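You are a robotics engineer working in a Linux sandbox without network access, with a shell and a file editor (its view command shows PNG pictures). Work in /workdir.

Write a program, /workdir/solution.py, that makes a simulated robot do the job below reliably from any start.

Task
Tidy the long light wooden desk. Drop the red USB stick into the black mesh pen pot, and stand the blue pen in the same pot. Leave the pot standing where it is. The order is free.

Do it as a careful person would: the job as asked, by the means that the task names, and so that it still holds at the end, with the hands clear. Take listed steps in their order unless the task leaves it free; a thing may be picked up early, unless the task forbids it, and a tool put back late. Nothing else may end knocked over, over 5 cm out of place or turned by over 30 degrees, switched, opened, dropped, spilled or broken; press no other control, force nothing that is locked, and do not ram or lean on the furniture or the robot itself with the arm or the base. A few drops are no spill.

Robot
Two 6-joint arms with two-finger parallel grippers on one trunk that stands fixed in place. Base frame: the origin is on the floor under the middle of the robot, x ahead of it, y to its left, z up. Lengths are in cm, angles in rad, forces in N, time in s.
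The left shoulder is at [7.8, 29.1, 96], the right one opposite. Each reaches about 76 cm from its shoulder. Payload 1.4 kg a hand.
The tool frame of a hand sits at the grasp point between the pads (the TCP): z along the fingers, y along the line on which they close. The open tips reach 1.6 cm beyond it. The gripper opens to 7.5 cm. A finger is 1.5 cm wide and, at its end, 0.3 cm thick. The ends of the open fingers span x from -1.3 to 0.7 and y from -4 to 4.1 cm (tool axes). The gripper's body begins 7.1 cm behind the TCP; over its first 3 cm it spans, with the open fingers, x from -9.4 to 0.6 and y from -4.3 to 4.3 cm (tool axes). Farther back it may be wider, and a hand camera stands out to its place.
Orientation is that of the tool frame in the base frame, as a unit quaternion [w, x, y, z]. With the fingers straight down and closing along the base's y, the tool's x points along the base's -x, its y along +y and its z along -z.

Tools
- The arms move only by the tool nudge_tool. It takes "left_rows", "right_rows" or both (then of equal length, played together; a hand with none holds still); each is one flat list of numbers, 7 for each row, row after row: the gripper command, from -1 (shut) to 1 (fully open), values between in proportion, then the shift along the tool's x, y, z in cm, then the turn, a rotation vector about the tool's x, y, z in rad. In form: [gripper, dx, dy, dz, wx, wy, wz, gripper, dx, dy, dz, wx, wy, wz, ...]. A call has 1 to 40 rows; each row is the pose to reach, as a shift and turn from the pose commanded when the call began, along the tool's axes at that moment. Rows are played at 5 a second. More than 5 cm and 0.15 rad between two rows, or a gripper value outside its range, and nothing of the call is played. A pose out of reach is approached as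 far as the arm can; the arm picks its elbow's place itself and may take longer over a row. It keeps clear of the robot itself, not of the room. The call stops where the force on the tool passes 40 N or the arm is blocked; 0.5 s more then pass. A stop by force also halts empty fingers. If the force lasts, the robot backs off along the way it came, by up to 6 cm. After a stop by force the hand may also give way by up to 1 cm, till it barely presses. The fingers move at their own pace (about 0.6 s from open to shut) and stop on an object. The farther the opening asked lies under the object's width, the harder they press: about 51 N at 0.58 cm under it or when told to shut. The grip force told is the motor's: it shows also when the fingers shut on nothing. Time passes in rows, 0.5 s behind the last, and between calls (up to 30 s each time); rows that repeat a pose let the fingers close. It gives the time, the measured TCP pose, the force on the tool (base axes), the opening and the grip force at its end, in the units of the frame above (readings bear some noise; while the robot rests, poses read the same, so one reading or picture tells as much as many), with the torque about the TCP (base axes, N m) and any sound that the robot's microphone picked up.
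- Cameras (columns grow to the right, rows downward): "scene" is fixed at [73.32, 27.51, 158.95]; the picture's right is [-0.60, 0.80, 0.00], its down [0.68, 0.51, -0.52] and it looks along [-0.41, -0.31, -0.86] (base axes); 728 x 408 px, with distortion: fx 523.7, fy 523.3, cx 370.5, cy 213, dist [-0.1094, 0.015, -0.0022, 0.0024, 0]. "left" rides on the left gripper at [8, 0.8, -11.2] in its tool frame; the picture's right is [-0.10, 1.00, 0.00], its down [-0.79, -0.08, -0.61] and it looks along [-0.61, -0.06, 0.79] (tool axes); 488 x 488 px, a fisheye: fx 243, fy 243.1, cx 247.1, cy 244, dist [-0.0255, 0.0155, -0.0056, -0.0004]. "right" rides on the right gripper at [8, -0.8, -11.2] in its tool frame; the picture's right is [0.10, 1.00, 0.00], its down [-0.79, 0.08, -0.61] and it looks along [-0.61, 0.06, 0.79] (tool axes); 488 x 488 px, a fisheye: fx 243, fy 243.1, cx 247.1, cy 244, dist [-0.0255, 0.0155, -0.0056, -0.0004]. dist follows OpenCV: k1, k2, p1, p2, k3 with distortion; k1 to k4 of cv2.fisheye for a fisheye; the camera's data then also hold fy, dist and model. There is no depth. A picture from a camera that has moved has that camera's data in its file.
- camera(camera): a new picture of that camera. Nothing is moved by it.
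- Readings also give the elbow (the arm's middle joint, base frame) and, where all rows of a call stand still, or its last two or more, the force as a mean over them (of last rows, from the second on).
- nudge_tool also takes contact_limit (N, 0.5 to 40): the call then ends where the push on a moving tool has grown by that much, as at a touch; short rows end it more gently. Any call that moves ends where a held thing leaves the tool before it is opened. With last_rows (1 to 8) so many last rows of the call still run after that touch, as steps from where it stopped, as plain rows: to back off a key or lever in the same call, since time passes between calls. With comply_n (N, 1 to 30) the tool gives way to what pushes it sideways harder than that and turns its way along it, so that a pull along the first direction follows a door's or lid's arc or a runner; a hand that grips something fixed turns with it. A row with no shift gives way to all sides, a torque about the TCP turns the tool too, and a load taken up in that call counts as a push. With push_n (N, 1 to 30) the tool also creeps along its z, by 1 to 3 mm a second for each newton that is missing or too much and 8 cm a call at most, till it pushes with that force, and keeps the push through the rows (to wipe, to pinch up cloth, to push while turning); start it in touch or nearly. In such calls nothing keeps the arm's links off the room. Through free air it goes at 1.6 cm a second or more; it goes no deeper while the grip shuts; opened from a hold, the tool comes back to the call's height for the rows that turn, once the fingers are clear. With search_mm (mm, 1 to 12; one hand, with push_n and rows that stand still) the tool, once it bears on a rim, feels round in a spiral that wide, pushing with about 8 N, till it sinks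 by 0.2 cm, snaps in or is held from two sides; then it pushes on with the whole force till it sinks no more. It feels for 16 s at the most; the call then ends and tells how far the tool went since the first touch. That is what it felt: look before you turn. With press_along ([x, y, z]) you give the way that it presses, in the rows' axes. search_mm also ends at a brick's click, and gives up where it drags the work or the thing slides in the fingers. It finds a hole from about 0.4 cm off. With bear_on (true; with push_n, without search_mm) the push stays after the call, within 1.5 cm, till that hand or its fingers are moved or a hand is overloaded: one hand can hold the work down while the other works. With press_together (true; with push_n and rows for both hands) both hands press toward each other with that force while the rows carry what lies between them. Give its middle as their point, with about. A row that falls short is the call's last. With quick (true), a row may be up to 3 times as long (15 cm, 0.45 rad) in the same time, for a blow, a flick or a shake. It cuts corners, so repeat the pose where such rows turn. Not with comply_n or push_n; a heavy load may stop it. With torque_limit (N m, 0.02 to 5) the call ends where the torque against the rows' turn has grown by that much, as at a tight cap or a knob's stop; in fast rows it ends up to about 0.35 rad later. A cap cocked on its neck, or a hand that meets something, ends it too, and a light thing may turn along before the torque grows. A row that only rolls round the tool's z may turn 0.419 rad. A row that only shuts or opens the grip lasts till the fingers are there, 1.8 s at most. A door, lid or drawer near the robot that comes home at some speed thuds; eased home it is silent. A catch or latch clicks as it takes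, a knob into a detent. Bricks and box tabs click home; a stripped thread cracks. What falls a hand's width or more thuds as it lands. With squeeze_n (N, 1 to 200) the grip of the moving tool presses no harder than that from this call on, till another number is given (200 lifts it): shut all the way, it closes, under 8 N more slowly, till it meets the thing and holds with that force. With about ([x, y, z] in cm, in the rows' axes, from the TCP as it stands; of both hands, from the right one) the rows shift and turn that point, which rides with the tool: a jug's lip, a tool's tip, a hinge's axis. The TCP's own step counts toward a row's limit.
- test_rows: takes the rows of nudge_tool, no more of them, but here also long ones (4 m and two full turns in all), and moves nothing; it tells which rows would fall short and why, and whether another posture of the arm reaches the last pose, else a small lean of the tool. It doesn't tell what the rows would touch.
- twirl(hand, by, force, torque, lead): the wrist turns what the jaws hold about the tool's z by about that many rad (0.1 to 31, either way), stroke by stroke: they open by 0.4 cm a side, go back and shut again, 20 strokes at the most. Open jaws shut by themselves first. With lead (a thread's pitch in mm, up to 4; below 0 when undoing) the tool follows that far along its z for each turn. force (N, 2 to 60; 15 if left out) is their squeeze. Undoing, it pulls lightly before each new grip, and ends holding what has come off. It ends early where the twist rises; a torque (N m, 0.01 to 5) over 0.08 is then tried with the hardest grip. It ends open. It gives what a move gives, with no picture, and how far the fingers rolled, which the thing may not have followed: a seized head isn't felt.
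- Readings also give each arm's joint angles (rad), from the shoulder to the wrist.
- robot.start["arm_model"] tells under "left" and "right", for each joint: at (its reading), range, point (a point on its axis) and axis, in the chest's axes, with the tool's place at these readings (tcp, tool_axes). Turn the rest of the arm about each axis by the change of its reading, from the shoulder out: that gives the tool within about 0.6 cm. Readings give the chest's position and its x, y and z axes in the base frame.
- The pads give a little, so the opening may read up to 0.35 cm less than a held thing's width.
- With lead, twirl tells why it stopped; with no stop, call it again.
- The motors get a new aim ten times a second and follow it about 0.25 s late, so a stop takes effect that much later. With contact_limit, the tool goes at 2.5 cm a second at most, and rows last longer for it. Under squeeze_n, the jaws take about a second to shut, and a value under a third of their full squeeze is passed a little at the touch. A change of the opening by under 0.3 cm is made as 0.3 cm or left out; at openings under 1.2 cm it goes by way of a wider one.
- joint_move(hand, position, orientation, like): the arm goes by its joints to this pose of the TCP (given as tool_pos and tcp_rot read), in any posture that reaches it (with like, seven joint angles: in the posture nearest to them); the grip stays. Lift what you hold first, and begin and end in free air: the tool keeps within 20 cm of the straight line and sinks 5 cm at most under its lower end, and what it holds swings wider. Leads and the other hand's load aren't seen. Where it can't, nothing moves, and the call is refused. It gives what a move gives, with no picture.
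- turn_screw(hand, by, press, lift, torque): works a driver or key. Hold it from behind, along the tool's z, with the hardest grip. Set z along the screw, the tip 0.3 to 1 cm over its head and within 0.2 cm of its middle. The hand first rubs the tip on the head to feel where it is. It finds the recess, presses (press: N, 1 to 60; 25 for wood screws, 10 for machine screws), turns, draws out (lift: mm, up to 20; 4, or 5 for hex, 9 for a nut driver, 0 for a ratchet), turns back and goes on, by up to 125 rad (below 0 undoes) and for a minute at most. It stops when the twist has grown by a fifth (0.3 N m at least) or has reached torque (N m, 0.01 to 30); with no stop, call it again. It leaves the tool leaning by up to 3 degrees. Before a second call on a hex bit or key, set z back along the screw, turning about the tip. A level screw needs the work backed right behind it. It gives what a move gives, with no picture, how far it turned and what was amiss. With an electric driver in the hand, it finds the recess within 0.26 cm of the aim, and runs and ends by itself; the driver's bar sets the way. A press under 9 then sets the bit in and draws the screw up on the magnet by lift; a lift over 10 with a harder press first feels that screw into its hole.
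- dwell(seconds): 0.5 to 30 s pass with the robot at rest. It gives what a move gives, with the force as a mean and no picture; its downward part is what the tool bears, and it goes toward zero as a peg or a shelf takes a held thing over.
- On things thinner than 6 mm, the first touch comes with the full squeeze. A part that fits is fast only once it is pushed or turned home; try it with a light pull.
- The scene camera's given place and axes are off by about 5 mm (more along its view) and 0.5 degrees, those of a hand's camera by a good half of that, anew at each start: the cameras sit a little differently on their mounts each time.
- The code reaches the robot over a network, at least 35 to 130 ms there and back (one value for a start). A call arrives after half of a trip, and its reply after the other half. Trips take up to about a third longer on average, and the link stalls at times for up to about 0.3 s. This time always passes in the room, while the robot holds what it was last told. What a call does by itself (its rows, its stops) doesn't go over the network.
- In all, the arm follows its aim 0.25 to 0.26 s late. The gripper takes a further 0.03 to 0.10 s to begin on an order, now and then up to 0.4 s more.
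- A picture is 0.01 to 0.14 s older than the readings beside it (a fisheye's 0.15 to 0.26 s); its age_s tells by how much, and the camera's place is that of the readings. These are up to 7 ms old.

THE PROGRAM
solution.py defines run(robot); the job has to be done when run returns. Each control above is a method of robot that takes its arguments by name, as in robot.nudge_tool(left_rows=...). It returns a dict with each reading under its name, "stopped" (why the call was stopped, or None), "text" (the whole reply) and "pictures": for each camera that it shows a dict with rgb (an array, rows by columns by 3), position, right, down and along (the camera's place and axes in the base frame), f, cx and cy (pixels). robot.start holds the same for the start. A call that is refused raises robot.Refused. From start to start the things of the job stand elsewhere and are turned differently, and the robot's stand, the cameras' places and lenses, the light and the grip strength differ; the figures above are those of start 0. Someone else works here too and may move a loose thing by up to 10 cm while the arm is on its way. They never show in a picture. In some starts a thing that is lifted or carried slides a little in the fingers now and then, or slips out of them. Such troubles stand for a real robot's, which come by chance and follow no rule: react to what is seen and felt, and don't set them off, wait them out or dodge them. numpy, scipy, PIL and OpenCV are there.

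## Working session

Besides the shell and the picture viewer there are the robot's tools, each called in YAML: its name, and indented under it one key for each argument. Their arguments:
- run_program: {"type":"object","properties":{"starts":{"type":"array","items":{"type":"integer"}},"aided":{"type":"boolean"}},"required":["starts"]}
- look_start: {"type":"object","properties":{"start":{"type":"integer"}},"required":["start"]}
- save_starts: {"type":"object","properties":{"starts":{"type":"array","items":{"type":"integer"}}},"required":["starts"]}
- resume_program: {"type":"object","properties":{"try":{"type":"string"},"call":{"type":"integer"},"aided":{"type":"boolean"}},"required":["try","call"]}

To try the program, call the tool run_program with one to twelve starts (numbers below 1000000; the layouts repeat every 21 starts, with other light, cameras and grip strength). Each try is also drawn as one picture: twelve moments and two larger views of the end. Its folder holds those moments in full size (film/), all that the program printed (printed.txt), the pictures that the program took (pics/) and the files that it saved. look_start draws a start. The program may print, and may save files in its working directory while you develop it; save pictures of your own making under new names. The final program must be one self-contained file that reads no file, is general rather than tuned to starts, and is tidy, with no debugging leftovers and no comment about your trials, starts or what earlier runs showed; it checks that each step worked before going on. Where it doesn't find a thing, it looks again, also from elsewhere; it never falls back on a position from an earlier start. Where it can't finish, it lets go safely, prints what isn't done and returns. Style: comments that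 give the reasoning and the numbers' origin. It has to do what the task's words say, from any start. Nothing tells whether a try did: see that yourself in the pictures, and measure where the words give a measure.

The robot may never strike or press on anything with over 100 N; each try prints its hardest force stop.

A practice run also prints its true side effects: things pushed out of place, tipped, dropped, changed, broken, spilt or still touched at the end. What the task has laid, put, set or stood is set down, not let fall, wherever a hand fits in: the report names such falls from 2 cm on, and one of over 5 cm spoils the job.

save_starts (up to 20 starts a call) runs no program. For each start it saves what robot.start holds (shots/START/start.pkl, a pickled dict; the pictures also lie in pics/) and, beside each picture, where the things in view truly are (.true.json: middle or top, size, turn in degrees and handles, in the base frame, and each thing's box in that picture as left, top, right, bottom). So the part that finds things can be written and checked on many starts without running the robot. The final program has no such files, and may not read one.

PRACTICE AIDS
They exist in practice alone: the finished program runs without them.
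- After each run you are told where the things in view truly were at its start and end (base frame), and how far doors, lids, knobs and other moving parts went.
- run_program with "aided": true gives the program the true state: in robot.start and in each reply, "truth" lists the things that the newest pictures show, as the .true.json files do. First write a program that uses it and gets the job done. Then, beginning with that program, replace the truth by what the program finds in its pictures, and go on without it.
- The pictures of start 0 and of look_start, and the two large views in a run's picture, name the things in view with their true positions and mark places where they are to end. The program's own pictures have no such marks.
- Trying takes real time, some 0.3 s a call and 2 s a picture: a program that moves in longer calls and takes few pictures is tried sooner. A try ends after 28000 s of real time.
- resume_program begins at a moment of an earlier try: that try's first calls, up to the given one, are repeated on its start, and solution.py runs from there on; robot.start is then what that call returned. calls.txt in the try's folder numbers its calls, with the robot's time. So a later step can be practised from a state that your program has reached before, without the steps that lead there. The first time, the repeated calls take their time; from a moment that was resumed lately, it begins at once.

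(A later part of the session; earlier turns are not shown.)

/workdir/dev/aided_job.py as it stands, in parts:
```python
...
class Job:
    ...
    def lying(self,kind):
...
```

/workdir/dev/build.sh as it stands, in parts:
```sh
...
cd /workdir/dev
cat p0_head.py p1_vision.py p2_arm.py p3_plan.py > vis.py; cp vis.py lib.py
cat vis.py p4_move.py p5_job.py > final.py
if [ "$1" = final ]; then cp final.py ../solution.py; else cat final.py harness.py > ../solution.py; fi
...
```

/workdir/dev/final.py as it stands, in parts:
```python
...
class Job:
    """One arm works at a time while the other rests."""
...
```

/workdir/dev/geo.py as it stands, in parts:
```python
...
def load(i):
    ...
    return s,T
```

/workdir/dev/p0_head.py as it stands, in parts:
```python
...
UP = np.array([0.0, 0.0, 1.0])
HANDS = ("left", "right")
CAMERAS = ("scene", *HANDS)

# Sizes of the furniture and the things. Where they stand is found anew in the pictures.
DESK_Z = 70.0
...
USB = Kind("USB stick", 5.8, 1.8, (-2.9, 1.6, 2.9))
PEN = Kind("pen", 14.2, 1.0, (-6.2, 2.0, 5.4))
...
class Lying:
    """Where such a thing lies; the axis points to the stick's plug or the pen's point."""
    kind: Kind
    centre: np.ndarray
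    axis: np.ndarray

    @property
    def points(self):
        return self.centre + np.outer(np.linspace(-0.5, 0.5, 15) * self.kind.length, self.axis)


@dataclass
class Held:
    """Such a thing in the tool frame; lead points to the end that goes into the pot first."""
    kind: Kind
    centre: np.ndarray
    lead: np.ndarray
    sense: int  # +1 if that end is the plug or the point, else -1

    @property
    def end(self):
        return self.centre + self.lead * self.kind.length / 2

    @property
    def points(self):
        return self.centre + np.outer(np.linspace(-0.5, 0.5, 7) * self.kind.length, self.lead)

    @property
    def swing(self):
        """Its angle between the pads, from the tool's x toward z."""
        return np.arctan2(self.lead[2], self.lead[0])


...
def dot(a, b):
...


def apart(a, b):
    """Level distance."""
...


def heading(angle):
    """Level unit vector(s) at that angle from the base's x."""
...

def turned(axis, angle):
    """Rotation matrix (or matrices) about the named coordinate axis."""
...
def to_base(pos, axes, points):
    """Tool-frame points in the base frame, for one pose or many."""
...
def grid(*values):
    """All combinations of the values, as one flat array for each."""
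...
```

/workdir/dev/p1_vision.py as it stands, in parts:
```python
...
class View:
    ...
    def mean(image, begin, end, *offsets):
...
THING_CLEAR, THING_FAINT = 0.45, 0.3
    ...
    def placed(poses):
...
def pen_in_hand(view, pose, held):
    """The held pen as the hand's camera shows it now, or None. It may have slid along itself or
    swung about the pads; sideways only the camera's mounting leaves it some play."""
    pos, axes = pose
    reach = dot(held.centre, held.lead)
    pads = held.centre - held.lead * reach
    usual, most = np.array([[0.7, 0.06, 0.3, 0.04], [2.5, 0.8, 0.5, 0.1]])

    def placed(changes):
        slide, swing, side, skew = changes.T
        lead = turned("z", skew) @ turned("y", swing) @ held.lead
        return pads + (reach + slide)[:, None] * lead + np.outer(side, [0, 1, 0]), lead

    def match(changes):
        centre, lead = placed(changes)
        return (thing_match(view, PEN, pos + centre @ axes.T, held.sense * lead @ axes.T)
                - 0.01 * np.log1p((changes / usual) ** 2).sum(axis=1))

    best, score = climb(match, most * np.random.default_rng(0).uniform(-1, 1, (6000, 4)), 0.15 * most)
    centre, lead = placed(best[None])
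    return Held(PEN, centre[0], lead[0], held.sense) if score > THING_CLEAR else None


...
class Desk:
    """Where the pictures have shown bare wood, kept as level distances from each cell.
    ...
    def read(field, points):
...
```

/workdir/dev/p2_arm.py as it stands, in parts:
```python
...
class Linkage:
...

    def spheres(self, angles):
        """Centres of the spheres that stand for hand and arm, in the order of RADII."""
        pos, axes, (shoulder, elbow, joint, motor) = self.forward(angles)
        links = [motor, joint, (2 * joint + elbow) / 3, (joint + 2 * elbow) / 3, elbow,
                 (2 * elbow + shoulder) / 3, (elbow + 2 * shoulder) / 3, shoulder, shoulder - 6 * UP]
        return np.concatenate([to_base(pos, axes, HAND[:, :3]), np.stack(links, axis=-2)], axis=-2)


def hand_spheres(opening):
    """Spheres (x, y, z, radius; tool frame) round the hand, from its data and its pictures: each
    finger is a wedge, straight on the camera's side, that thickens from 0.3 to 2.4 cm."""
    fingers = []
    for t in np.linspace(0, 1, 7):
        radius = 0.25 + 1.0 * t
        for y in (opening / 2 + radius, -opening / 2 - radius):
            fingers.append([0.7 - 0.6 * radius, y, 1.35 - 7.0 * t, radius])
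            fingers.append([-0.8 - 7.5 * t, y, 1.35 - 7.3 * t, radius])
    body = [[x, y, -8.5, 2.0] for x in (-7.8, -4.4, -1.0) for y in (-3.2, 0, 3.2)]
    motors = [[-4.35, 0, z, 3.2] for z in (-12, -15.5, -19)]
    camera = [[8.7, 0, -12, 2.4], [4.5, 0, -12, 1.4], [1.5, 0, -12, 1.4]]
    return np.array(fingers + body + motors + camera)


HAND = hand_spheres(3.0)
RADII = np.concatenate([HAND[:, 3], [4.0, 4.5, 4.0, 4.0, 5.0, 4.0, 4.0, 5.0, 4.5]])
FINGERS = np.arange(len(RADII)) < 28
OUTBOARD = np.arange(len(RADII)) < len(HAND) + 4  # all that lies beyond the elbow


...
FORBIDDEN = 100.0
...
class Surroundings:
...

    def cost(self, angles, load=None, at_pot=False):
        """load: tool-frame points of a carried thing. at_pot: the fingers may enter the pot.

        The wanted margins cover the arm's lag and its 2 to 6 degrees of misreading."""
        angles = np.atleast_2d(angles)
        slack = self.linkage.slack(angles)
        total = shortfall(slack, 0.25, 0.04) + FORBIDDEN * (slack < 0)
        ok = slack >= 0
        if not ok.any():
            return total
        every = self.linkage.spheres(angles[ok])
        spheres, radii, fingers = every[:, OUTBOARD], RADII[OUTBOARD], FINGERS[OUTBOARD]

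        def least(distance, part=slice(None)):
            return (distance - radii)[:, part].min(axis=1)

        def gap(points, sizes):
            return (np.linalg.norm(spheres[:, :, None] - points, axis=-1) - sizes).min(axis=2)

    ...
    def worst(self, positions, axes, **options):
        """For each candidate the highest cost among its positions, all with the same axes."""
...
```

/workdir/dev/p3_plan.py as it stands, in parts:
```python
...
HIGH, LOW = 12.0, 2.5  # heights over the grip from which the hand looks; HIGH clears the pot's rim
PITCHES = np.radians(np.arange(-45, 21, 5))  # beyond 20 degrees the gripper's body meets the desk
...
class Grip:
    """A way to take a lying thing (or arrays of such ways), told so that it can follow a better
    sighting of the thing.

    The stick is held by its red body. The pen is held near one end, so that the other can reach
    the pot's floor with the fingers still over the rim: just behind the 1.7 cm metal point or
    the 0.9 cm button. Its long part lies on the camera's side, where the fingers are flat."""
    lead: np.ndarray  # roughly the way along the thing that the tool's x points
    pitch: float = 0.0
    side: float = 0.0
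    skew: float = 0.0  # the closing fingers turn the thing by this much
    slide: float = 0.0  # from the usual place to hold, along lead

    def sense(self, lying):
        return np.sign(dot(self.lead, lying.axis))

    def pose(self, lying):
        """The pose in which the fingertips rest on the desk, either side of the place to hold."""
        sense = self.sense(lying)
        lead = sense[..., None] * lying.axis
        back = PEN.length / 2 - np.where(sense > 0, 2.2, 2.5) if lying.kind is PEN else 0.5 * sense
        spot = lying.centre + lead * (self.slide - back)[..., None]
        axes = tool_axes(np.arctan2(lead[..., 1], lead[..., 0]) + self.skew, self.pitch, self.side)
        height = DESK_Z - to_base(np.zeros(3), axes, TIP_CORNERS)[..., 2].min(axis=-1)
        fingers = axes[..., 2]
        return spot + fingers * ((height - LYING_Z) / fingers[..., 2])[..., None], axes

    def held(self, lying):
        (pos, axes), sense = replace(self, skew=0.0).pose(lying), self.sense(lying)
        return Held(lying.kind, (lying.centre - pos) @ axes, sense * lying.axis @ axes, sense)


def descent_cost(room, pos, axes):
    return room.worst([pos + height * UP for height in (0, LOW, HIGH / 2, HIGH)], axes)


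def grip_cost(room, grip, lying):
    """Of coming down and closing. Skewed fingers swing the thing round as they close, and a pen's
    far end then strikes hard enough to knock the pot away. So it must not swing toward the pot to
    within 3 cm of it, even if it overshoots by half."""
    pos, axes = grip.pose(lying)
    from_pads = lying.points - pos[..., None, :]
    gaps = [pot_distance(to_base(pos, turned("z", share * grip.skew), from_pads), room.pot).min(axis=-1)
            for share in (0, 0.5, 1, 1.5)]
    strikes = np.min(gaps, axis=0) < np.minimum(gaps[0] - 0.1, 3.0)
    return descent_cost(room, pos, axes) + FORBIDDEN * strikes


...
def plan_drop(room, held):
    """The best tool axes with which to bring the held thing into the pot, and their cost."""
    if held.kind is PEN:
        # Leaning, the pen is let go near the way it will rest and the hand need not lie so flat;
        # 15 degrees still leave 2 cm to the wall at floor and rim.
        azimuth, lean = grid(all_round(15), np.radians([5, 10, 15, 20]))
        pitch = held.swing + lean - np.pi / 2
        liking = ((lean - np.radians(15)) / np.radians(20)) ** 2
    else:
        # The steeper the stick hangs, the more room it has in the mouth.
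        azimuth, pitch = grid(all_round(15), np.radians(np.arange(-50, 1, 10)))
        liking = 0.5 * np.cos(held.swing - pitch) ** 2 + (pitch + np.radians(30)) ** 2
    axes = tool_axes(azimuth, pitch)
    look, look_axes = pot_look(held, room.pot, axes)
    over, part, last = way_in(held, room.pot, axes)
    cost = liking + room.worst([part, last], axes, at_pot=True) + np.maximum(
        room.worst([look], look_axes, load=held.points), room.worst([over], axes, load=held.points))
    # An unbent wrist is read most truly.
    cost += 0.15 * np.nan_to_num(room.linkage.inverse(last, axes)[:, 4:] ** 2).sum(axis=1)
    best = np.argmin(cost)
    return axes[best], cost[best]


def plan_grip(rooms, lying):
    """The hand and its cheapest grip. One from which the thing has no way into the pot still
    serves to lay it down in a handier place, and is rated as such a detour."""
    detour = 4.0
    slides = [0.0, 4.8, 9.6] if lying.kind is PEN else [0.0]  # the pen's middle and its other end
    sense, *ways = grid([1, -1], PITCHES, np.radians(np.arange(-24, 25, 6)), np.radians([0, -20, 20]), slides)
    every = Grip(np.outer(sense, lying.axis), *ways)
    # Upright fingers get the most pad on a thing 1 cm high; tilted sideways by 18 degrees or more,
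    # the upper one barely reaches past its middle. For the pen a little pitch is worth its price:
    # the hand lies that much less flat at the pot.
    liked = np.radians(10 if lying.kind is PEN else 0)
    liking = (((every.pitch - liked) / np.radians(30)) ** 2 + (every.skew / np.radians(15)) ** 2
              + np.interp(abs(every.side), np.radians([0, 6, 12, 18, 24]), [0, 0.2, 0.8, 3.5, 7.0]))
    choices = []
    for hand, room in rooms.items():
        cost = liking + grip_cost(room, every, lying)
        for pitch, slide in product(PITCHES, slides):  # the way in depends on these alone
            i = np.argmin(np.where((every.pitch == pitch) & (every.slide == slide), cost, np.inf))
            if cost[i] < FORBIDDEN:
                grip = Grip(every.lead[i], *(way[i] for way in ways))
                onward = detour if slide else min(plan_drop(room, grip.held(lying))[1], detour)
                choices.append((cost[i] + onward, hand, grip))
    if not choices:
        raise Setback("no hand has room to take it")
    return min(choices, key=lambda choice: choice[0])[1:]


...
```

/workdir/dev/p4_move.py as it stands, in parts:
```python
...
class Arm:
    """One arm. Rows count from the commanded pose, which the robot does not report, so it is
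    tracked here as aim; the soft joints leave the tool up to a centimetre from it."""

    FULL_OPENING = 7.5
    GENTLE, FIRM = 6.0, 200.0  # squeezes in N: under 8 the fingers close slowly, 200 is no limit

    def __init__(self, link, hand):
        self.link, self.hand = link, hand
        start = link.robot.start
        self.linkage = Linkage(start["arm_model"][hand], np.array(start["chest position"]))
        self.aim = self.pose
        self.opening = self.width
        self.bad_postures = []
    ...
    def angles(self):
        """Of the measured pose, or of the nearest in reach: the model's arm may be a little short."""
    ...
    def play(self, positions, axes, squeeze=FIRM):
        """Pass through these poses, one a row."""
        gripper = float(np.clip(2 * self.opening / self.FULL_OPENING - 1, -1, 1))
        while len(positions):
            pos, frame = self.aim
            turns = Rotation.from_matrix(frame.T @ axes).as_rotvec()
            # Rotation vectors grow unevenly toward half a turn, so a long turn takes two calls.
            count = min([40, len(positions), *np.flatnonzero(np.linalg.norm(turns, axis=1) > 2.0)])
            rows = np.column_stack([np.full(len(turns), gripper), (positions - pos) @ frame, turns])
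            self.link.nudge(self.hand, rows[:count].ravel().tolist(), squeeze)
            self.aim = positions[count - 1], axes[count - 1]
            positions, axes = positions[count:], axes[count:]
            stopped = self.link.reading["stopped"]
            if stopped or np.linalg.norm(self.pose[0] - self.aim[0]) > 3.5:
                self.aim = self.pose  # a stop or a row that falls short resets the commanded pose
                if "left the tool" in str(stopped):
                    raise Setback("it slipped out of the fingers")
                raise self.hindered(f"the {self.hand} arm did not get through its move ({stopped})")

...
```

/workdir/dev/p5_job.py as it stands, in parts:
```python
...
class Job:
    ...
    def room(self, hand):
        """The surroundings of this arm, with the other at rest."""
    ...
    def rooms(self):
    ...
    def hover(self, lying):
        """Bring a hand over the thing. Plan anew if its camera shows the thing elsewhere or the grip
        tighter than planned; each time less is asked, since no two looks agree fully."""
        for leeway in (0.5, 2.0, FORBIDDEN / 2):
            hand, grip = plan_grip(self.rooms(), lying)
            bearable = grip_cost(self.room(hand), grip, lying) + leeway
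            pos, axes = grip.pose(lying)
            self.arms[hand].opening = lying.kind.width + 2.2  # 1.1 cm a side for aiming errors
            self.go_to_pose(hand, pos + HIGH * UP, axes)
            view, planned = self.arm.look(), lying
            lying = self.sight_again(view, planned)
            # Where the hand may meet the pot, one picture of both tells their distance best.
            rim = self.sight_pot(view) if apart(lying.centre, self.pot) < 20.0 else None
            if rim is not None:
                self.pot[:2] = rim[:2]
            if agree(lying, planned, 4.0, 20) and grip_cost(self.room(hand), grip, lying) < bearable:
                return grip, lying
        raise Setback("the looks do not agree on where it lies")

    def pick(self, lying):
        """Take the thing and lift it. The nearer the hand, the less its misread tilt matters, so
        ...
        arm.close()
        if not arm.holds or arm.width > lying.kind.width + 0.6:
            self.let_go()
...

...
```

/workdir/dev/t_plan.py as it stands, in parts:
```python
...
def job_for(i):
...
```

```bash
cd /workdir/dev && mkdir -p old/v4 && cp p*.py old/v4/ && python - <<'EOF'
def sub(f,a,b):
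    s=open(f).read(); assert s.count(a)==1,(f,a,s.count(a)); open(f,'w').write(s.replace(a,b))

sub('p0_head.py','''    sense: int  # +1 if that end is the plug or the point, else -1
''','''    sense: int  # +1 if that end is the plug or the point, else -1
    swing: float  # its angle between the pads, from the tool's x toward z
''')
sub('p0_head.py','''    @property
    def swing(self):
        """Its angle between the pads, from the tool's x toward z."""
        return np.arctan2(self.lead[2], self.lead[0])
''','''    @property
    def endwise(self):
        """Whether it is held by its two ends."""
        return abs(self.lead[1]) > 0.7
''')
sub('p0_head.py','''CAMERAS = ("scene", *HANDS)
''','''CAMERAS = ("scene", *HANDS)
FULL_OPENING, USUAL_OPENING = 7.5, 3.0
''')
sub('p1_vision.py','''    centre, lead = placed(best[None])
    return Held(PEN, centre[0], lead[0], held.sense) if score > THING_CLEAR else None
''','''    (centre,), (lead,) = placed(best[None])
    swing = np.arctan2(lead[2], lead[0])
    return Held(PEN, centre, lead, held.sense, swing) if score > THING_CLEAR else None
''')

sub('p2_arm.py','''    def spheres(self, angles):
''','''    def spheres(self, angles, opening=USUAL_OPENING):
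''')
sub('p2_arm.py','''        return np.concatenate([to_base(pos, axes, HAND[:, :3]), np.stack(links, axis=-2)], axis=-2)
''','''        hand = HAND[:, :3] + np.multiply.outer(opening, SPREAD)
        return np.concatenate([to_base(pos, axes, hand), np.stack(links, axis=-2)], axis=-2)
''')
sub('p2_arm.py','''def hand_spheres(opening):
    """Spheres (x, y, z, radius; tool frame) round the hand, from its data and its pictures: each
    finger is a wedge, straight on the camera's side, that thickens from 0.3 to 2.4 cm."""''','''def hand_spheres():
    """Spheres (x, y, z, radius; tool frame) round the shut hand, from its data and its pictures:
    each finger is a wedge, straight on the camera's side, that thickens from 0.3 to 2.4 cm."""''')
sub('p2_arm.py','for y in (opening / 2 + radius, -opening / 2 - radius):','for y in (radius, -radius):')
sub('p2_arm.py','HAND = hand_spheres(3.0)','HAND = hand_spheres()')
sub('p2_arm.py','''FINGERS = np.arange(len(RADII)) < 28
''','''FINGERS = np.arange(len(RADII)) < 28
SPREAD = np.outer(np.sign(HAND[:, 1]) * FINGERS[:len(HAND)], [0, 0.5, 0])  # for each cm of opening
''')
sub('p2_arm.py','def cost(self, angles, load=None, at_pot=False):','def cost(self, angles, load=None, at_pot=False, opening=USUAL_OPENING):')
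sub('p2_arm.py','every = self.linkage.spheres(angles[ok])','every = self.linkage.spheres(angles[ok], np.broadcast_to(opening, ok.shape)[ok])')

sub('p3_plan.py','''    skew: float = 0.0  # the closing fingers turn the thing by this much
    slide: float = 0.0  # from the usual place to hold, along lead

    def sense(self, lying):
        return np.sign(dot(self.lead, lying.axis))
''','''    skew: float = 0.0  # about the vertical; by a right angle, the stick is taken by its ends
    slide: float = 0.0  # from the usual place to hold, along lead

    @property
    def endwise(self):
        return np.abs(self.skew) > np.radians(45)

    @property
    def turn(self):
        """By how much the closing fingers turn the thing."""
        return np.where(self.endwise, 0.0, self.skew)

    def sense(self, lying):
        return np.sign(dot(self.lead, lying.axis))

    def span(self, kind):
        return np.where(self.endwise, kind.length, kind.width)

    def opening(self, kind):
        """1.1 cm a side for aiming errors, and what a skew takes from fingers that reach 2.2 cm back."""
        taken = self.span(kind) / np.cos(self.turn) + 2 * 2.2 * np.abs(np.tan(self.turn))
        return np.minimum(taken + 2 * 1.1, FULL_OPENING)
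''')
sub('p3_plan.py','''        back = PEN.length / 2 - np.where(sense > 0, 2.2, 2.5) if lying.kind is PEN else 0.5 * sense
''','''        if lying.kind is PEN:
            back = PEN.length / 2 - np.where(sense > 0, 2.2, 2.5)
        else:
            back = np.where(self.endwise, 0.0, 0.5 * sense)
''')
sub('p3_plan.py','''        (pos, axes), sense = replace(self, skew=0.0).pose(lying), self.sense(lying)
        return Held(lying.kind, (lying.centre - pos) @ axes, sense * lying.axis @ axes, sense)
''','''        (pos, axes), sense = replace(self, skew=self.skew - self.turn).pose(lying), self.sense(lying)
        return Held(lying.kind, (lying.centre - pos) @ axes, sense * lying.axis @ axes, sense, self.pitch)
''')
sub('p3_plan.py','''def descent_cost(room, pos, axes):
    return room.worst([pos + height * UP for height in (0, LOW, HIGH / 2, HIGH)], axes)
''','''def descent_cost(room, pos, axes, opening=USUAL_OPENING):
    return room.worst([pos + height * UP for height in (0, LOW, HIGH / 2, HIGH)], axes, opening=opening)
''')
sub('p3_plan.py','turned("z", share * grip.skew)','turned("z", share * grip.turn)')
sub('p3_plan.py','return descent_cost(room, pos, axes) + FORBIDDEN * strikes','return descent_cost(room, pos, axes, grip.opening(lying.kind)) + FORBIDDEN * strikes')
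sub('p3_plan.py','''    best = np.argmin(cost)
    return axes[best], cost[best]
''','''    best = np.argmin(cost)
    return axes[best], cost[best] + FORBIDDEN * held.endwise  # lying across, it barely fits the mouth
''')
s=open('p3_plan.py').read()
i=s.index('    slides = [0.0, 4.8'); j=s.index('    choices = []')
s=s[:i]+'''    sides, skews, slides = np.arange(-24, 25, 6), [0, -20, 20, -40, 40], [0.0]
    if lying.kind is PEN:
        slides += [4.8, 9.6]  # its middle and its other end
    else:
        skews += [-90, 90]
    sense, *ways = grid([1, -1], PITCHES, np.radians(sides), np.radians(skews), slides)
    every = Grip(np.outer(sense, lying.axis), *ways)
    # Upright fingers get the most pad on a thing 1 cm high; tilted sideways by 18 degrees or more,
    # the upper one barely reaches past its middle, and at the far end of a stick it misses. For the
    # pen a little pitch is worth its price: the hand lies that much less flat at the pot.
    liked = np.radians(10 if lying.kind is PEN else 0)
    liking = (((every.pitch - liked) / np.radians(30)) ** 2
              + np.interp(abs(every.side), np.radians([0, 6, 12, 18, 24]), [0, 0.2, 0.8, 3.5, 7.0])
              + np.interp(abs(every.skew), np.radians([0, 20, 40, 90]), [0, 1.8, 5.0, 3.0])
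              + FORBIDDEN * (every.endwise & (every.side != 0)))
'''+s[j:]
open('p3_plan.py','w').write(s)

sub('p4_move.py','''    FULL_OPENING = 7.5
''','')
sub('p4_move.py','self.FULL_OPENING','FULL_OPENING')
sub('p5_job.py','self.arms[hand].opening = lying.kind.width + 2.2  # 1.1 cm a side for aiming errors','self.arms[hand].opening = grip.opening(lying.kind)')
sub('p5_job.py','arm.width > lying.kind.width + 0.6','arm.width > grip.span(lying.kind) + 0.6')
EOF
./build.sh; python t_new.py; python t_plan.py | cut -c1-150
cat > t_none.py <<'EOF'
from t_plan import *
from multiprocessing import Pool
def f(i):
    j,T=job_for(i); rs=j.rooms(); rng=np.random.default_rng(i); out=[]
    for k,n in ((USB,'usb stick'),(PEN,'pen')):
        for mode in ('moved','by pot'):
            c=0
            while c<14:
                if mode=='moved': ly=Lying(k,np.array(T[n]['centre'])+rng.uniform(7,10)*heading(rng.uniform(0,6.3)),heading(np.radians(T[n]['yaw'])))
                else: ly=Lying(k,np.array([*j.pot[:2],70.5])+rng.uniform(5,13)*heading(rng.uniform(0,6.3)),heading(rng.uniform(0,6.3)))
                pts=ly.points
                if (apart(pts,j.pot)<4+k.width/2+.2).any(): continue
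                if (Desk.read(j.desk.to_edge,pts)<=0).mean()>.3: continue
                c+=1
                try:
                    h,g=plan_grip(rs,ly); r=(h[0],round(float(grip_cost(rs[h],g,ly)[0]),1),*[round(np.degrees(a)) for a in (g.pitch,g.side,g.skew)],float(g.slide))
                except Setback: r=None
                out.append((i,k.name,mode,(ly.centre-j.pot)[:2].round(1).tolist(),round(float(np.degrees(np.arctan2(ly.axis[1],ly.axis[0])))),round(float(apart(pts,j.pot).min()-4),1),r))
    return out
if __name__=='__main__':
    R=sum(Pool().map(f,range(21)),[]); pickle.dump(R,open('none.pkl','wb'))
    for k in(USB,PEN):
      for mode in ('moved','by pot'):
        rs=[r for r in R if r[1]==k.name and r[2]==mode]; print(k.name,mode,len(rs),'none',sum(r[6] is None for r in rs),'skews',[sum(r[6] is not None and abs(r[6][4])==a for r in rs) for a in (20,40,90)],'side>=18',sum(r[6] is not None and abs(r[6][3])>=18 for r in rs))
        for r in rs:
            if r[6] is None or abs(r[6][4])>20: print('  ',r)
EOF
(python t_none.py > none_b.txt 2>&1 &)
```

```text
[38.7, -8.9] -12 gap 1.6 right 1.0 [20. -6.  0.] 0.0 [0.82929213] lift [-1.2  2.2 12. ] 1.1
[38.7, -9.5] -12 gap 1.0 right 1.0 [20. -6.  0.] 0.0 [0.93511179] lift [-1.2  2.2 12. ] 1.0
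[39, -10.6] -29 gap -1.8 right 1.0 [10.  0.  0.] 0.0 [0.] lift [-1.2  2.2 12. ] 1.2
[41, -10.6] -5 gap 1.0 left 1.0 [10.  0. 20.] 0.0 [0.23578492] lift [ 0.  0. 12.] 0.9
[44, -10.9] 0 gap 1.1 left 1.0 [10. -6. 20.] 0.0 [0.20200711] lift [ 0.  0. 12.] 0.8
0 pot [55.  8.] r s-1 p5 sd0 sk0 sl0.0 c0.00 (drop 0.28 tilt 40) lay [32.  8.] | l s-1 p-5 sd-6 sk0 sl0.0 c0.05 (drop 0.00 tilt 80) lay [36. 28.] look
1 pot [ 38. -10.] r s-1 p-20 sd0 sk0 sl0.0 c0.01 (drop 0.49 tilt 30) lay [40.  8.] | r s-1 p15 sd12 sk20 sl0.0 c0.11 (drop 0.00 tilt 60) lay [36. 16.]
2 pot [42. -2.] r s-1 p-25 sd0 sk0 sl0.0 c0.02 (drop 0.50 tilt 30) lay [44. 12.] | l s1 p10 sd0 sk0 sl0.0 c0.02 (drop 0.00 tilt 65) lay [36. 28.] look
3 pot [39. -7.] r s-1 p5 sd-12 sk0 sl0.0 c1.10 (drop 0.28 tilt 40) lay [32. 12.] | l s-1 p15 sd0 sk0 sl0.0 c0.00 (drop 0.00 tilt 60) lay [32. 20.] loo
4 pot [61. -3.] r s1 p5 sd0 sk0 sl0.0 c0.06 (drop 0.29 tilt 50) lay [36.  8.] | l s-1 p0 sd0 sk0 sl0.0 c0.05 (drop 0.21 tilt 80) lay [36. 12.] looks [
5 pot [ 38. -11.] r s-1 p0 sd6 sk0 sl0.0 c0.67 (drop 0.32 tilt 40) lay [36.  4.] | l s1 p10 sd6 sk0 sl0.0 c0.19 (drop 0.00 tilt 65) lay [32. 12.] look
6 pot [ 46. -16.] r s1 p-20 sd0 sk0 sl0.0 c0.00 (drop 0.47 tilt 40) lay [36.  4.] | r s-1 p5 sd6 sk0 sl0.0 c0.04 (drop 0.00 tilt 70) lay [36.  8.] loo
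7 pot [42. -0.] r s-1 p-5 sd0 sk0 sl0.0 c0.00 (drop 0.37 tilt 40) lay [32.  8.] | l s-1 p10 sd0 sk0 sl0.0 c0.00 (drop 0.00 tilt 65) lay [32. 20.] look
8 pot [52. -4.] r s-1 p-10 sd0 sk0 sl0.0 c0.00 (drop 0.42 tilt 50) lay [36.  8.] | l s1 p10 sd0 sk0 sl0.0 c0.00 (drop 0.00 tilt 65) lay [32.  8.] look
9 pot [50. -9.] r s-1 p10 sd0 sk0 sl0.0 c0.08 (drop 0.24 tilt 40) lay [36.  4.] | l s-1 p0 sd0 sk0 sl0.0 c0.00 (drop 0.00 tilt 75) lay [32. 24.] looks
10 pot [57.  4.] r s-1 p-15 sd-6 sk0 sl0.0 c0.00 (drop 0.54 tilt 50) lay [48. -4.] | r s-1 p10 sd0 sk0 sl0.0 c0.00 (drop 0.58 tilt 75) lay [36. 16.] l
11 pot [45. -1.] r s1 p10 sd6 sk0 sl0.0 c2.01 (drop 0.24 tilt 40) lay [36. 16.] | l s1 p10 sd0 sk0 sl0.0 c0.00 (drop 0.00 tilt 65) lay [32. 20.] looks
12 pot [53. -1.] r s-1 p-15 sd-6 sk0 sl0.0 c0.30 (drop 0.47 tilt 30) lay [ 56. -20.] | l s-1 p20 sd6 sk-20 sl0.0 c0.26 (drop 0.00 tilt 55) lay [60. 32
13 pot [38.  5.] r s-1 p15 sd0 sk0 sl0.0 c0.07 (drop 0.20 tilt 40) lay [ 48. -12.] | l s-1 p10 sd6 sk0 sl0.0 c0.71 (drop 0.01 tilt 65) lay [52. -0.] l
14 pot [32. -3.] l s1 p5 sd6 sk0 sl0.0 c0.00 (drop 0.28 tilt 40) lay [36. 24.] | l s-1 p10 sd0 sk0 sl0.0 c0.00 (drop 0.01 tilt 65) lay [40. 24.] looks
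15 pot [41. -6.] r s-1 p-20 sd0 sk0 sl0.0 c0.08 (drop 0.49 tilt 30) lay [40. 12.] | l s-1 p10 sd0 sk0 sl0.0 c0.00 (drop 0.00 tilt 65) lay [36. 20.] lo
16 pot [35.  6.] r s-1 p-15 sd0 sk0 sl0.0 c0.16 (drop 0.47 tilt 30) lay [48. -0.] | l s1 p5 sd-12 sk0 sl0.0 c0.83 (drop 0.04 tilt 70) lay [40. 20.] lo
17 pot [40. -2.] r s1 p5 sd0 sk0 sl0.0 c0.00 (drop 0.28 tilt 40) lay [28.  4.] | l s1 p10 sd0 sk0 sl0.0 c0.00 (drop 0.00 tilt 65) lay [36. 28.] looks 
18 pot [ 32. -14.] r s1 p5 sd0 sk0 sl0.0 c0.00 (drop 0.34 tilt 40) lay [36.  4.] | l s-1 p10 sd0 sk0 sl0.0 c0.00 (drop 0.00 tilt 65) lay [44. 16.] loo
19 pot [ 45. -10.] r s1 p0 sd-12 sk0 sl0.0 c0.02 (drop 0.32 tilt 40) lay [36.  8.] | l s-1 p10 sd0 sk0 sl0.0 c0.17 (drop 0.00 tilt 65) lay [32. 16.] l
20 pot [47.  4.] r s1 p5 sd6 sk0 sl0.0 c0.00 (drop 0.28 tilt 40) lay [32.  4.] | l s-1 p10 sd0 sk0 sl0.0 c0.00 (drop 0.00 tilt 65) lay [40. 28.] looks
```

```bash
cd /workdir/dev && cat > inject3.py <<'EOF'

# fault injection: first grips forced to be endwise / strongly skewed
_pg=plan_grip; _picked={USB:0,PEN:0}; _pick=Job.pick; _mode=[0]
def pick(self,lying):
    _mode[0]=int(abs(self.link.robot.start['left_tool_pos'][0])*100)%2
    _pick(self,lying); _picked[lying.kind]+=1; print('picked',lying.kind.name,'width',self.arm.width)
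Job.pick=pick
def plan_grip(rooms,lying):
    h,g=_pg(rooms,lying)
    if _picked[lying.kind]==0:
        sk=90 if lying.kind is USB and _mode[0]==0 else 40
        c=[(grip_cost(rooms[hh],g2,lying)[0]+abs(p-10)/40,hh,g2) for hh in HANDS for p in (-20,0,10,20) for s in (1,-1) for q in (sk,-sk) for g2 in [Grip(s*lying.axis,np.radians(p),0.0,np.radians(q),0.0)]]
        c=min(c,key=lambda x:x[0])
        if c[0]<3: print('forced',lying.kind.name,c[1],np.degrees([c[2].pitch,c[2].skew]).round()); return c[1:]
    return h,g
EOF
sleep 420; cat none_b.txt
```

```text
(no output)
```

```bash
cd /workdir/dev && while pgrep -f t_none.py >/dev/null; do sleep 5; done; cat none_b.txt
```

```text
USB stick moved 294 none 0 skews [27, 0, 1] side>=18 12
   (8, 'USB stick', 'moved', [-2.2, -5.7], -24, 2.1, ('r', 0.6, -40, 0, 90, 0.0))
USB stick by pot 294 none 13 skews [13, 3, 26] side>=18 13
   (0, 'USB stick', 'by pot', [6.4, -5.1], 82, 3.1, None)
   (0, 'USB stick', 'by pot', [-4.5, 3.0], 72, 1.2, ('l', 1.7, -45, 0, 90, 0.0))
   (0, 'USB stick', 'by pot', [-5.0, -2.8], 108, 1.6, ('l', 1.3, -45, 0, 90, 0.0))
   (1, 'USB stick', 'by pot', [-3.4, -4.3], -52, 1.3, ('r', 1.6, -45, 0, 90, 0.0))
   (1, 'USB stick', 'by pot', [5.7, 3.2], -51, 2.4, ('r', 0.2, 5, 0, -90, 0.0))
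   (1, 'USB stick', 'by pot', [-2.4, -4.6], -28, 1.2, ('r', 1.0, -40, 0, 90, 0.0))
   (2, 'USB stick', 'by pot', [-1.5, -5.1], 165, 1.3, ('r', 1.0, -40, 0, 90, 0.0))
   (2, 'USB stick', 'by pot', [2.6, -4.4], 36, 1.1, ('r', 0.5, 15, 0, 90, 0.0))
   (3, 'USB stick', 'by pot', [3.3, -5.9], -123, 2.0, ('r', 0.5, 10, 0, -90, 0.0))
   (4, 'USB stick', 'by pot', [1.1, 6.3], -13, 2.4, None)
   (4, 'USB stick', 'by pot', [8.7, -2.3], -34, 2.3, None)
   (4, 'USB stick', 'by pot', [8.1, 3.9], -107, 3.4, None)
   (4, 'USB stick', 'by pot', [-2.9, -5.2], 176, 1.3, ('r', 2.1, 20, 0, 90, 0.0))
   (7, 'USB stick', 'by pot', [4.9, -4.2], -128, 2.4, ('r', 0.2, 5, 0, -90, 0.0))
   (8, 'USB stick', 'by pot', [-0.3, 6.1], 23, 1.7, ('l', 1.6, -45, 0, 90, 0.0))
   (8, 'USB stick', 'by pot', [2.5, 5.7], 123, 1.2, None)
   (9, 'USB stick', 'by pot', [1.4, -6.3], -165, 2.4, ('r', 0.0, 10, 0, -90, 0.0))
   (11, 'USB stick', 'by pot', [6.6, 1.4], 72, 1.9, None)
   (11, 'USB stick', 'by pot', [-4.4, -3.2], -37, 1.2, ('l', 0.6, 15, 0, 90, 0.0))
   (11, 'USB stick', 'by pot', [5.7, 0.6], 106, 1.7, None)
   (13, 'USB stick', 'by pot', [-5.3, -1.9], 128, 1.4, ('l', 0.6, 15, 0, 90, 0.0))
   (14, 'USB stick', 'by pot', [4.9, -3.7], 73, 1.8, ('r', 0.5, 10, 0, 90, 0.0))
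   (14, 'USB stick', 'by pot', [6.1, -0.9], -108, 2.1, ('r', 0.1, 10, 0, -90, 0.0))
   (14, 'USB stick', 'by pot', [-9.1, 2.7], -153, 3.6, None)
   (14, 'USB stick', 'by pot', [-7.5, 0.1], 142, 1.5, None)
   (14, 'USB stick', 'by pot', [-6.8, 5.4], 8, 3.0, ('r', 1.1, 5, 0, -90, 0.0))
   (15, 'USB stick', 'by pot', [6.4, 1.6], 124, 2.2, None)
   (15, 'USB stick', 'by pot', [-4.0, -4.1], 126, 1.6, ('l', 1.1, 5, 0, -90, 0.0))
   (16, 'USB stick', 'by pot', [-9.0, -5.2], 28, 3.5, ('l', 0.8, 5, 12, 40, 0.0))
   (17, 'USB stick', 'by pot', [-3.5, 5.3], -137, 2.3, ('r', 0.0, 10, 0, 90, 0.0))
   (17, 'USB stick', 'by pot', [0.0, 5.7], 2, 1.7, ('l', 0.8, -40, 0, 90, 0.0))
   (18, 'USB stick', 'by pot', [-9.6, 7.2], -45, 5.2, ('r', 1.5, -10, -12, -40, 0.0))
   (18, 'USB stick', 'by pot', [6.0, 0.6], 69, 1.3, ('r', 0.9, 15, 0, 90, 0.0))
   (18, 'USB stick', 'by pot', [1.0, 6.6], 19, 1.9, ('r', 0.5, 10, 0, 90, 0.0))
   (19, 'USB stick', 'by pot', [2.7, -5.7], -171, 2.1, ('r', 0.2, 10, 0, -90, 0.0))
   (19, 'USB stick', 'by pot', [8.8, 2.1], -175, 2.2, ('r', 1.0, 0, -12, -40, 0.0))
   (19, 'USB stick', 'by pot', [5.3, 2.2], -61, 1.7, None)
   (19, 'USB stick', 'by pot', [-1.0, -6.1], 159, 2.0, ('r', 1.0, -40, 0, -90, 0.0))
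   (19, 'USB stick', 'by pot', [-2.7, -5.3], -24, 1.9, ('r', 0.6, -40, 0, -90, 0.0))
   (19, 'USB stick', 'by pot', [6.5, -2.0], -142, 1.6, ('r', 1.5, 5, 0, 90, 0.0))
   (20, 'USB stick', 'by pot', [5.7, -0.5], 105, 1.4, None)
   (20, 'USB stick', 'by pot', [5.1, -2.3], 72, 1.5, None)
pen moved 294 none 2 skews [21, 4, 0] side>=18 15
   (3, 'pen', 'moved', [-23.4, 14.5], -8, 17.2, ('l', 0.9, 20, -18, 40, 0.0))
   (3, 'pen', 'moved', [-17.8, 5.9], -8, 7.8, ('l', 0.1, 20, 6, 40, 0.0))
   (3, 'pen', 'moved', [-19.8, 6.3], -8, 9.8, ('r', 0.1, 20, -6, 40, 0.0))
   (3, 'pen', 'moved', [-23.1, 14.4], -8, 16.9, ('l', 0.7, 20, -18, 40, 0.0))
   (5, 'pen', 'moved', [-21.6, 29.9], 118, 25.9, None)
   (5, 'pen', 'moved', [-22.0, 29.4], 118, 25.8, None)
pen by pot 294 none 3 skews [24, 1, 0] side>=18 14
   (0, 'pen', 'by pot', [8.3, -1.7], -157, 0.8, None)
   (8, 'pen', 'by pot', [11.4, -1.2], 120, 5.3, ('r', 2.8, 20, -18, -40, 0.0))
   (18, 'pen', 'by pot', [-5.1, 1.7], 48, 0.9, None)
   (18, 'pen', 'by pot', [-7.0, -1.3], -39, 1.4, None)
```

```bash
cd /workdir/dev && cat final.py inject3.py harness.py > ../solution.py && python -c "import sys; sys.path.insert(0,'/workdir'); import solution"
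```

```text
(no output)
```

run_program:
  starts: [406,407,408,413,414,416,417,419]

```text
start 406: the program ran to its end; ended at 152 s after 92 calls; force stops 0; side effects: none; picture: runs/021_start406/film.png
truly, at the start (base frame, cm): usb stick middle [51.8, -15.4, 70.4], turned -7.0 degrees; pen pot middle [41.5, -0.2, 74.9], turned -51.0 degrees; pen middle [39.2, 12.7, 70.5], turned 78.0 degrees
truly, at the end (base frame, cm): usb stick middle [40.7, -1.7, 73.3], turned -43.0 degrees; pen pot middle [41.6, -0.2, 74.9], turned -51.0 degrees; pen middle [42.9, -1.7, 77.0], turned -49.0 degrees; pink plastic box middle [29.4, 60.5, 75.5], turned 53.0 degrees
forced USB stick right [  0. -40.]
The USB stick: it was moved while the hand came down.
forced USB stick right [ 20. -40.]
picked USB stick width 1.66
The USB stick is in the pot.
forced pen left [ 10. -40.]
The pen: the fingers did not close on it.
forced pen left [  0. -40.]
picked pen width 0.77
The pen is in the pot.

start 407: the program ran to its end; ended at 98 s after 73 calls; force stops 0; side effects: none; picture: runs/021_start407/film.png
truly, at the start (base frame, cm): usb stick middle [53.7, -16.6, 70.4], turned -24.0 degrees; pen pot middle [52.3, -4.4, 74.9], turned 50.0 degrees; pen middle [34.1, 20.5, 70.5], turned 81.0 degrees; thick old television middle [67.7, 32.7, 99.0], turned -40.0 degrees
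truly, at the end (base frame, cm): usb stick middle [53.1, -4.6, 71.3], turned 29.0 degrees; pen pot middle [52.3, -4.4, 74.9], turned 50.0 degrees; pen middle [52.6, -4.7, 76.3], turned 140.0 degrees; thick old television middle [67.7, 32.7, 99.0], turned -40.0 degrees; pink plastic box middle [22.3, 60.5, 75.5], turned 53.0 degrees; aa battery middle [61.2, -18.3, 70.7], turned 45.0 degrees
picked USB stick width 1.71
The USB stick is in the pot.
forced pen left [10. 40.]
picked pen width 0.87
The pen is in the pot.

start 408: the program ran to its end; ended at 146 s after 103 calls; force stops 0; side effects: none; picture: runs/021_start408/film.png
truly, at the start (base frame, cm): usb stick middle [57.2, -24.5, 70.4], turned -94.0 degrees; pen pot middle [50.1, -9.0, 74.9], turned -147.0 degrees; pen middle [43.1, 10.7, 70.5], turned 6.0 degrees
truly, at the end (base frame, cm): usb stick middle [50.3, -9.3, 70.8], turned -173.0 degrees; pen pot middle [50.2, -9.0, 74.9], turned -146.0 degrees; pen middle [50.3, -9.4, 76.3], turned 116.0 degrees; pink plastic box middle [25.8, 56.9, 75.5], turned 53.0 degrees; thick old television middle [71.2, 29.2, 99.0], turned -40.0 degrees
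forced USB stick right [-20. -40.]
   [robot] 33.1 stopped in row 7 (right hand): the held thing left the tool; the commanded pose is now the measured one
The USB stick: it slipped out of the fingers.
forced USB stick right [ 10. -40.]
picked USB stick width 1.69
   [robot] 81.9 heard: thud
The USB stick is in the pot.
forced pen left [10. 40.]
picked pen width 1.09
The pen is in the pot.

start 413: the program ran to its end; ended at 162 s after 99 calls; force stops 0; side effects: none; picture: runs/021_start413/film.png
truly, at the start (base frame, cm): usb stick middle [49.7, -1.6, 70.4], turned -107.0 degrees; pen pot middle [31.7, -3.3, 74.9], turned 34.0 degrees; pen middle [28.0, 15.8, 70.5], turned 36.0 degrees; aa battery middle [52.7, -9.8, 70.7], turned 45.0 degrees
truly, at the end (base frame, cm): usb stick middle [31.9, -3.9, 70.8], turned 112.0 degrees; pen pot middle [31.8, -3.3, 74.9], turned 34.0 degrees; pen middle [32.7, -5.6, 78.1], turned -81.0 degrees; pink plastic box middle [29.3, 53.4, 75.5], turned 53.0 degrees; aa battery middle [52.7, -9.8, 70.7], turned 45.0 degrees
forced USB stick right [10. 40.]
picked USB stick width 1.72
The USB stick is in the pot.
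forced pen left [10. 40.]
The pen: it was moved while the hand came down.
forced pen left [10. 40.]
The pen: the fingers did not close on it.
forced pen left [ 10. -40.]
picked pen width 0.78
The pen is in the pot.

start 414: the program ran to its end; ended at 108 s after 70 calls; force stops 0; side effects: none; picture: runs/021_start414/film.png
truly, at the start (base frame, cm): usb stick middle [55.2, -12.3, 70.4], turned 17.0 degrees; pen pot middle [41.4, -6.0, 74.9], turned 9.0 degrees; pen middle [26.1, 16.8, 70.5], turned -41.0 degrees
truly, at the end (base frame, cm): usb stick middle [41.7, -6.7, 70.8], turned 177.0 degrees; pen pot middle [41.5, -6.0, 74.9], turned 9.0 degrees; pen middle [43.1, -7.8, 78.0], turned -51.0 degrees; aa battery middle [54.1, -21.8, 70.7], turned 45.0 degrees; pink plastic box middle [25.8, 56.9, 75.5], turned 53.0 degrees; thick old television middle [71.2, 29.2, 99.0], turned -40.0 degrees
forced USB stick right [-20.  40.]
forced USB stick right [-20.  40.]
picked USB stick width 1.67
The USB stick is in the pot.
forced pen left [ 10. -40.]
picked pen width 0.88
The pen is in the pot.

start 416: the program ran to its end; ended at 206 s after 143 calls; force stops 0; side effects: none; picture: runs/021_start416/film.png
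truly, at the start (base frame, cm): usb stick middle [45.0, -21.0, 70.4], turned 132.0 degrees; pen pot middle [40.3, -2.4, 74.9], turned 104.0 degrees; pen middle [32.8, 10.5, 70.5], turned -165.0 degrees; aa battery middle [62.0, -19.2, 70.7], turned 45.0 degrees
truly, at the end (base frame, cm): usb stick middle [41.2, -2.6, 70.8], turned 48.0 degrees; pen pot middle [40.4, -2.4, 74.9], turned 104.0 degrees; pen middle [39.9, -3.2, 76.3], turned 115.0 degrees; pink plastic box middle [25.8, 56.9, 75.5], turned 53.0 degrees; aa battery middle [62.0, -19.2, 70.7], turned 45.0 degrees; thick old television middle [71.2, 29.2, 99.0], turned -40.0 degrees
forced USB stick right [10. 90.]
The USB stick: it was moved while the hand came down.
forced USB stick right [ 0. 90.]
picked USB stick width 5.7
The USB stick: it was laid down for a better grip.
picked USB stick width 1.7
The USB stick is in the pot.
forced pen left [-20.  40.]
picked pen width 0.85
The pen: it was laid down for a better grip.
picked pen width 1.11
The pen is in the pot.

start 417: the program ran to its end; ended at 214 s after 132 calls; force stops 0; side effects: none; picture: runs/021_start417/film.png
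truly, at the start (base frame, cm): usb stick middle [44.3, -23.8, 70.4], turned -118.0 degrees; pen pot middle [32.3, -13.5, 74.9], turned -123.0 degrees; pen middle [24.7, -0.8, 70.5], turned 15.0 degrees; aa battery middle [35.3, -45.0, 70.7], turned 0.0 degrees; white paper tissue middle [52.4, -60.4, 81.7], its own corners [[54.3, -66.0, 75.2], [51.3, -54.8, 75.4], [51.1, -52.5, 88.1], [53.2, -68.2, 88.1]], 11% lying open
truly, at the end (base frame, cm): usb stick middle [32.6, -13.5, 71.3], turned -31.0 degrees; pen pot middle [32.3, -13.6, 74.9], turned -123.0 degrees; pen middle [33.4, -13.4, 76.4], turned -51.0 degrees; aa battery middle [35.3, -45.0, 70.7], turned 0.0 degrees; pink plastic box middle [63.5, 22.0, 75.5], turned 8.0 degrees; white paper tissue middle [52.4, -60.4, 81.7], its own corners [[54.3, -66.0, 75.2], [51.3, -54.8, 75.4], [51.1, -52.5, 88.1], [53.2, -68.2, 88.1]], 11% lying open
forced USB stick right [ 10. -90.]
The USB stick: it was moved while the hand came down.
forced USB stick right [-20. -90.]
picked USB stick width 5.67
The USB stick: it was laid down for a better grip.
picked USB stick width 1.71
The USB stick is in the pot.
forced pen left [10. 40.]
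forced pen right [ 10. -40.]
The pen: the fingers did not close on it.
forced pen left [ 10. -40.]
forced pen left [10. 40.]
picked pen width 0.79
The pen is in the pot.

start 419: the program ran to its end; ended at 261 s after 158 calls; force stops 0; side effects: none; picture: runs/021_start419/film.png
truly, at the start (base frame, cm): usb stick middle [58.5, -22.1, 70.4], turned -67.0 degrees; pen pot middle [46.7, 3.5, 74.9], turned -12.0 degrees; pen middle [33.3, 19.7, 70.5], turned 3.0 degrees
truly, at the end (base frame, cm): usb stick middle [47.2, 4.0, 70.8], turned -118.0 degrees; pen pot middle [46.7, 3.6, 74.9], turned -12.0 degrees; pen middle [47.0, 3.0, 76.2], turned 149.0 degrees; pink plastic box middle [29.3, 60.5, 75.5], turned 53.0 degrees
forced USB stick right [-20. -90.]
picked USB stick width 5.66
The USB stick: it was laid down for a better grip.
picked USB stick width 1.71
   [robot] 106.8 heard: thud
The USB stick is in the pot.
forced pen left [10. 40.]
The pen: the fingers did not close on it.
forced pen left [10. 40.]
   [robot] 172.1 stopped in row 5 (left hand): the held thing left the tool; the commanded pose is now the measured one
The pen: it slipped out of the fingers.
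forced pen left [10. 40.]
   [robot] 200.8 stopped in row 7 (left hand): the held thing left the tool; the commanded pose is now the measured one
The pen: it slipped out of the fingers.
forced pen left [ 10. -40.]
picked pen width 1.1
The pen is in the pot.
```

```bash
cd /workdir/dev && python t_drift.py '021*'; python - <<'EOF'
import pickle,cv2,numpy as np
ims=[]
for run in ('021_start406','021_start413','021_start417','021_start419'):
    L=pickle.load(open(f'/workdir/runs/{run}/log.pkl','rb'))
    S,M=pickle.load(open(f'/workdir/runs/{run}/scores.pkl','rb'))
    miss=[r['time'] for n,h,r in M if n.startswith('set_opening<close') and r[h+'_width']<.5][0]
    i=max(k for k,e in enumerate(L) if e['reading']['time']<miss)
    for e in (L[i],L[i+1]):
        im=e['pic']['rgb'][...,::-1]; im=np.clip(255*(im/255.)**.7,0,255).astype(np.uint8); ims.append(cv2.resize(im,(366,366)))
    print(run,[(k,np.round(b,2).tolist()) for f,k,sc,j,b in S if j in(i,i+1) and f.startswith('find_lying')])
cv2.imwrite('/workdir/pics/h.png',np.vstack([np.hstack(ims[0::2]),np.hstack(ims[1::2])]))
EOF
```

```text
021_start406 left [39.3 17.2 71.7] [ 0.08  0.11  0.   -0.5  -0.03  3.  ]
021_start408 right [ 55.  -28.3  72.1] [ 0.21  0.56  1.71  0.96 -0.01  6.  ]
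021_start413 left [26.2 24.7 71.9] [ 0.02 -0.17  0.23 -0.35 -0.13  8.  ]
021_start417 right [29.4  2.  72.3] [-0.13  0.33  0.43  0.11 -0.11  6.  ]
021_start419 left [38.1 19.6 71.6] [-0.16 -0.11  0.46 -0.18 -0.06  4.  ]
27 misses 4
[[0.09768683 0.11478753]
 [0.33840356 0.38960104]
 [0.5190878  0.54709891]
 [0.53346598 0.55899701]]
021_start406 [('pen', [37.53, 10.71, 70.5, 1.3]), ('pen', [36.77, 8.08, 70.5, 1.39])]
021_start413 [('pen', [20.2, 20.76, 70.5, 0.59]), ('pen', [25.42, 13.15, 70.5, 1.44])]
021_start417 [('pen', [22.31, 0.14, 70.5, 0.24]), ('pen', [22.58, 9.82, 70.5, 5.63])]
021_start419 [('pen', [31.14, 19.41, 70.5, 0.0]), ('pen', [32.4, 12.53, 70.5, 0.77])]
```

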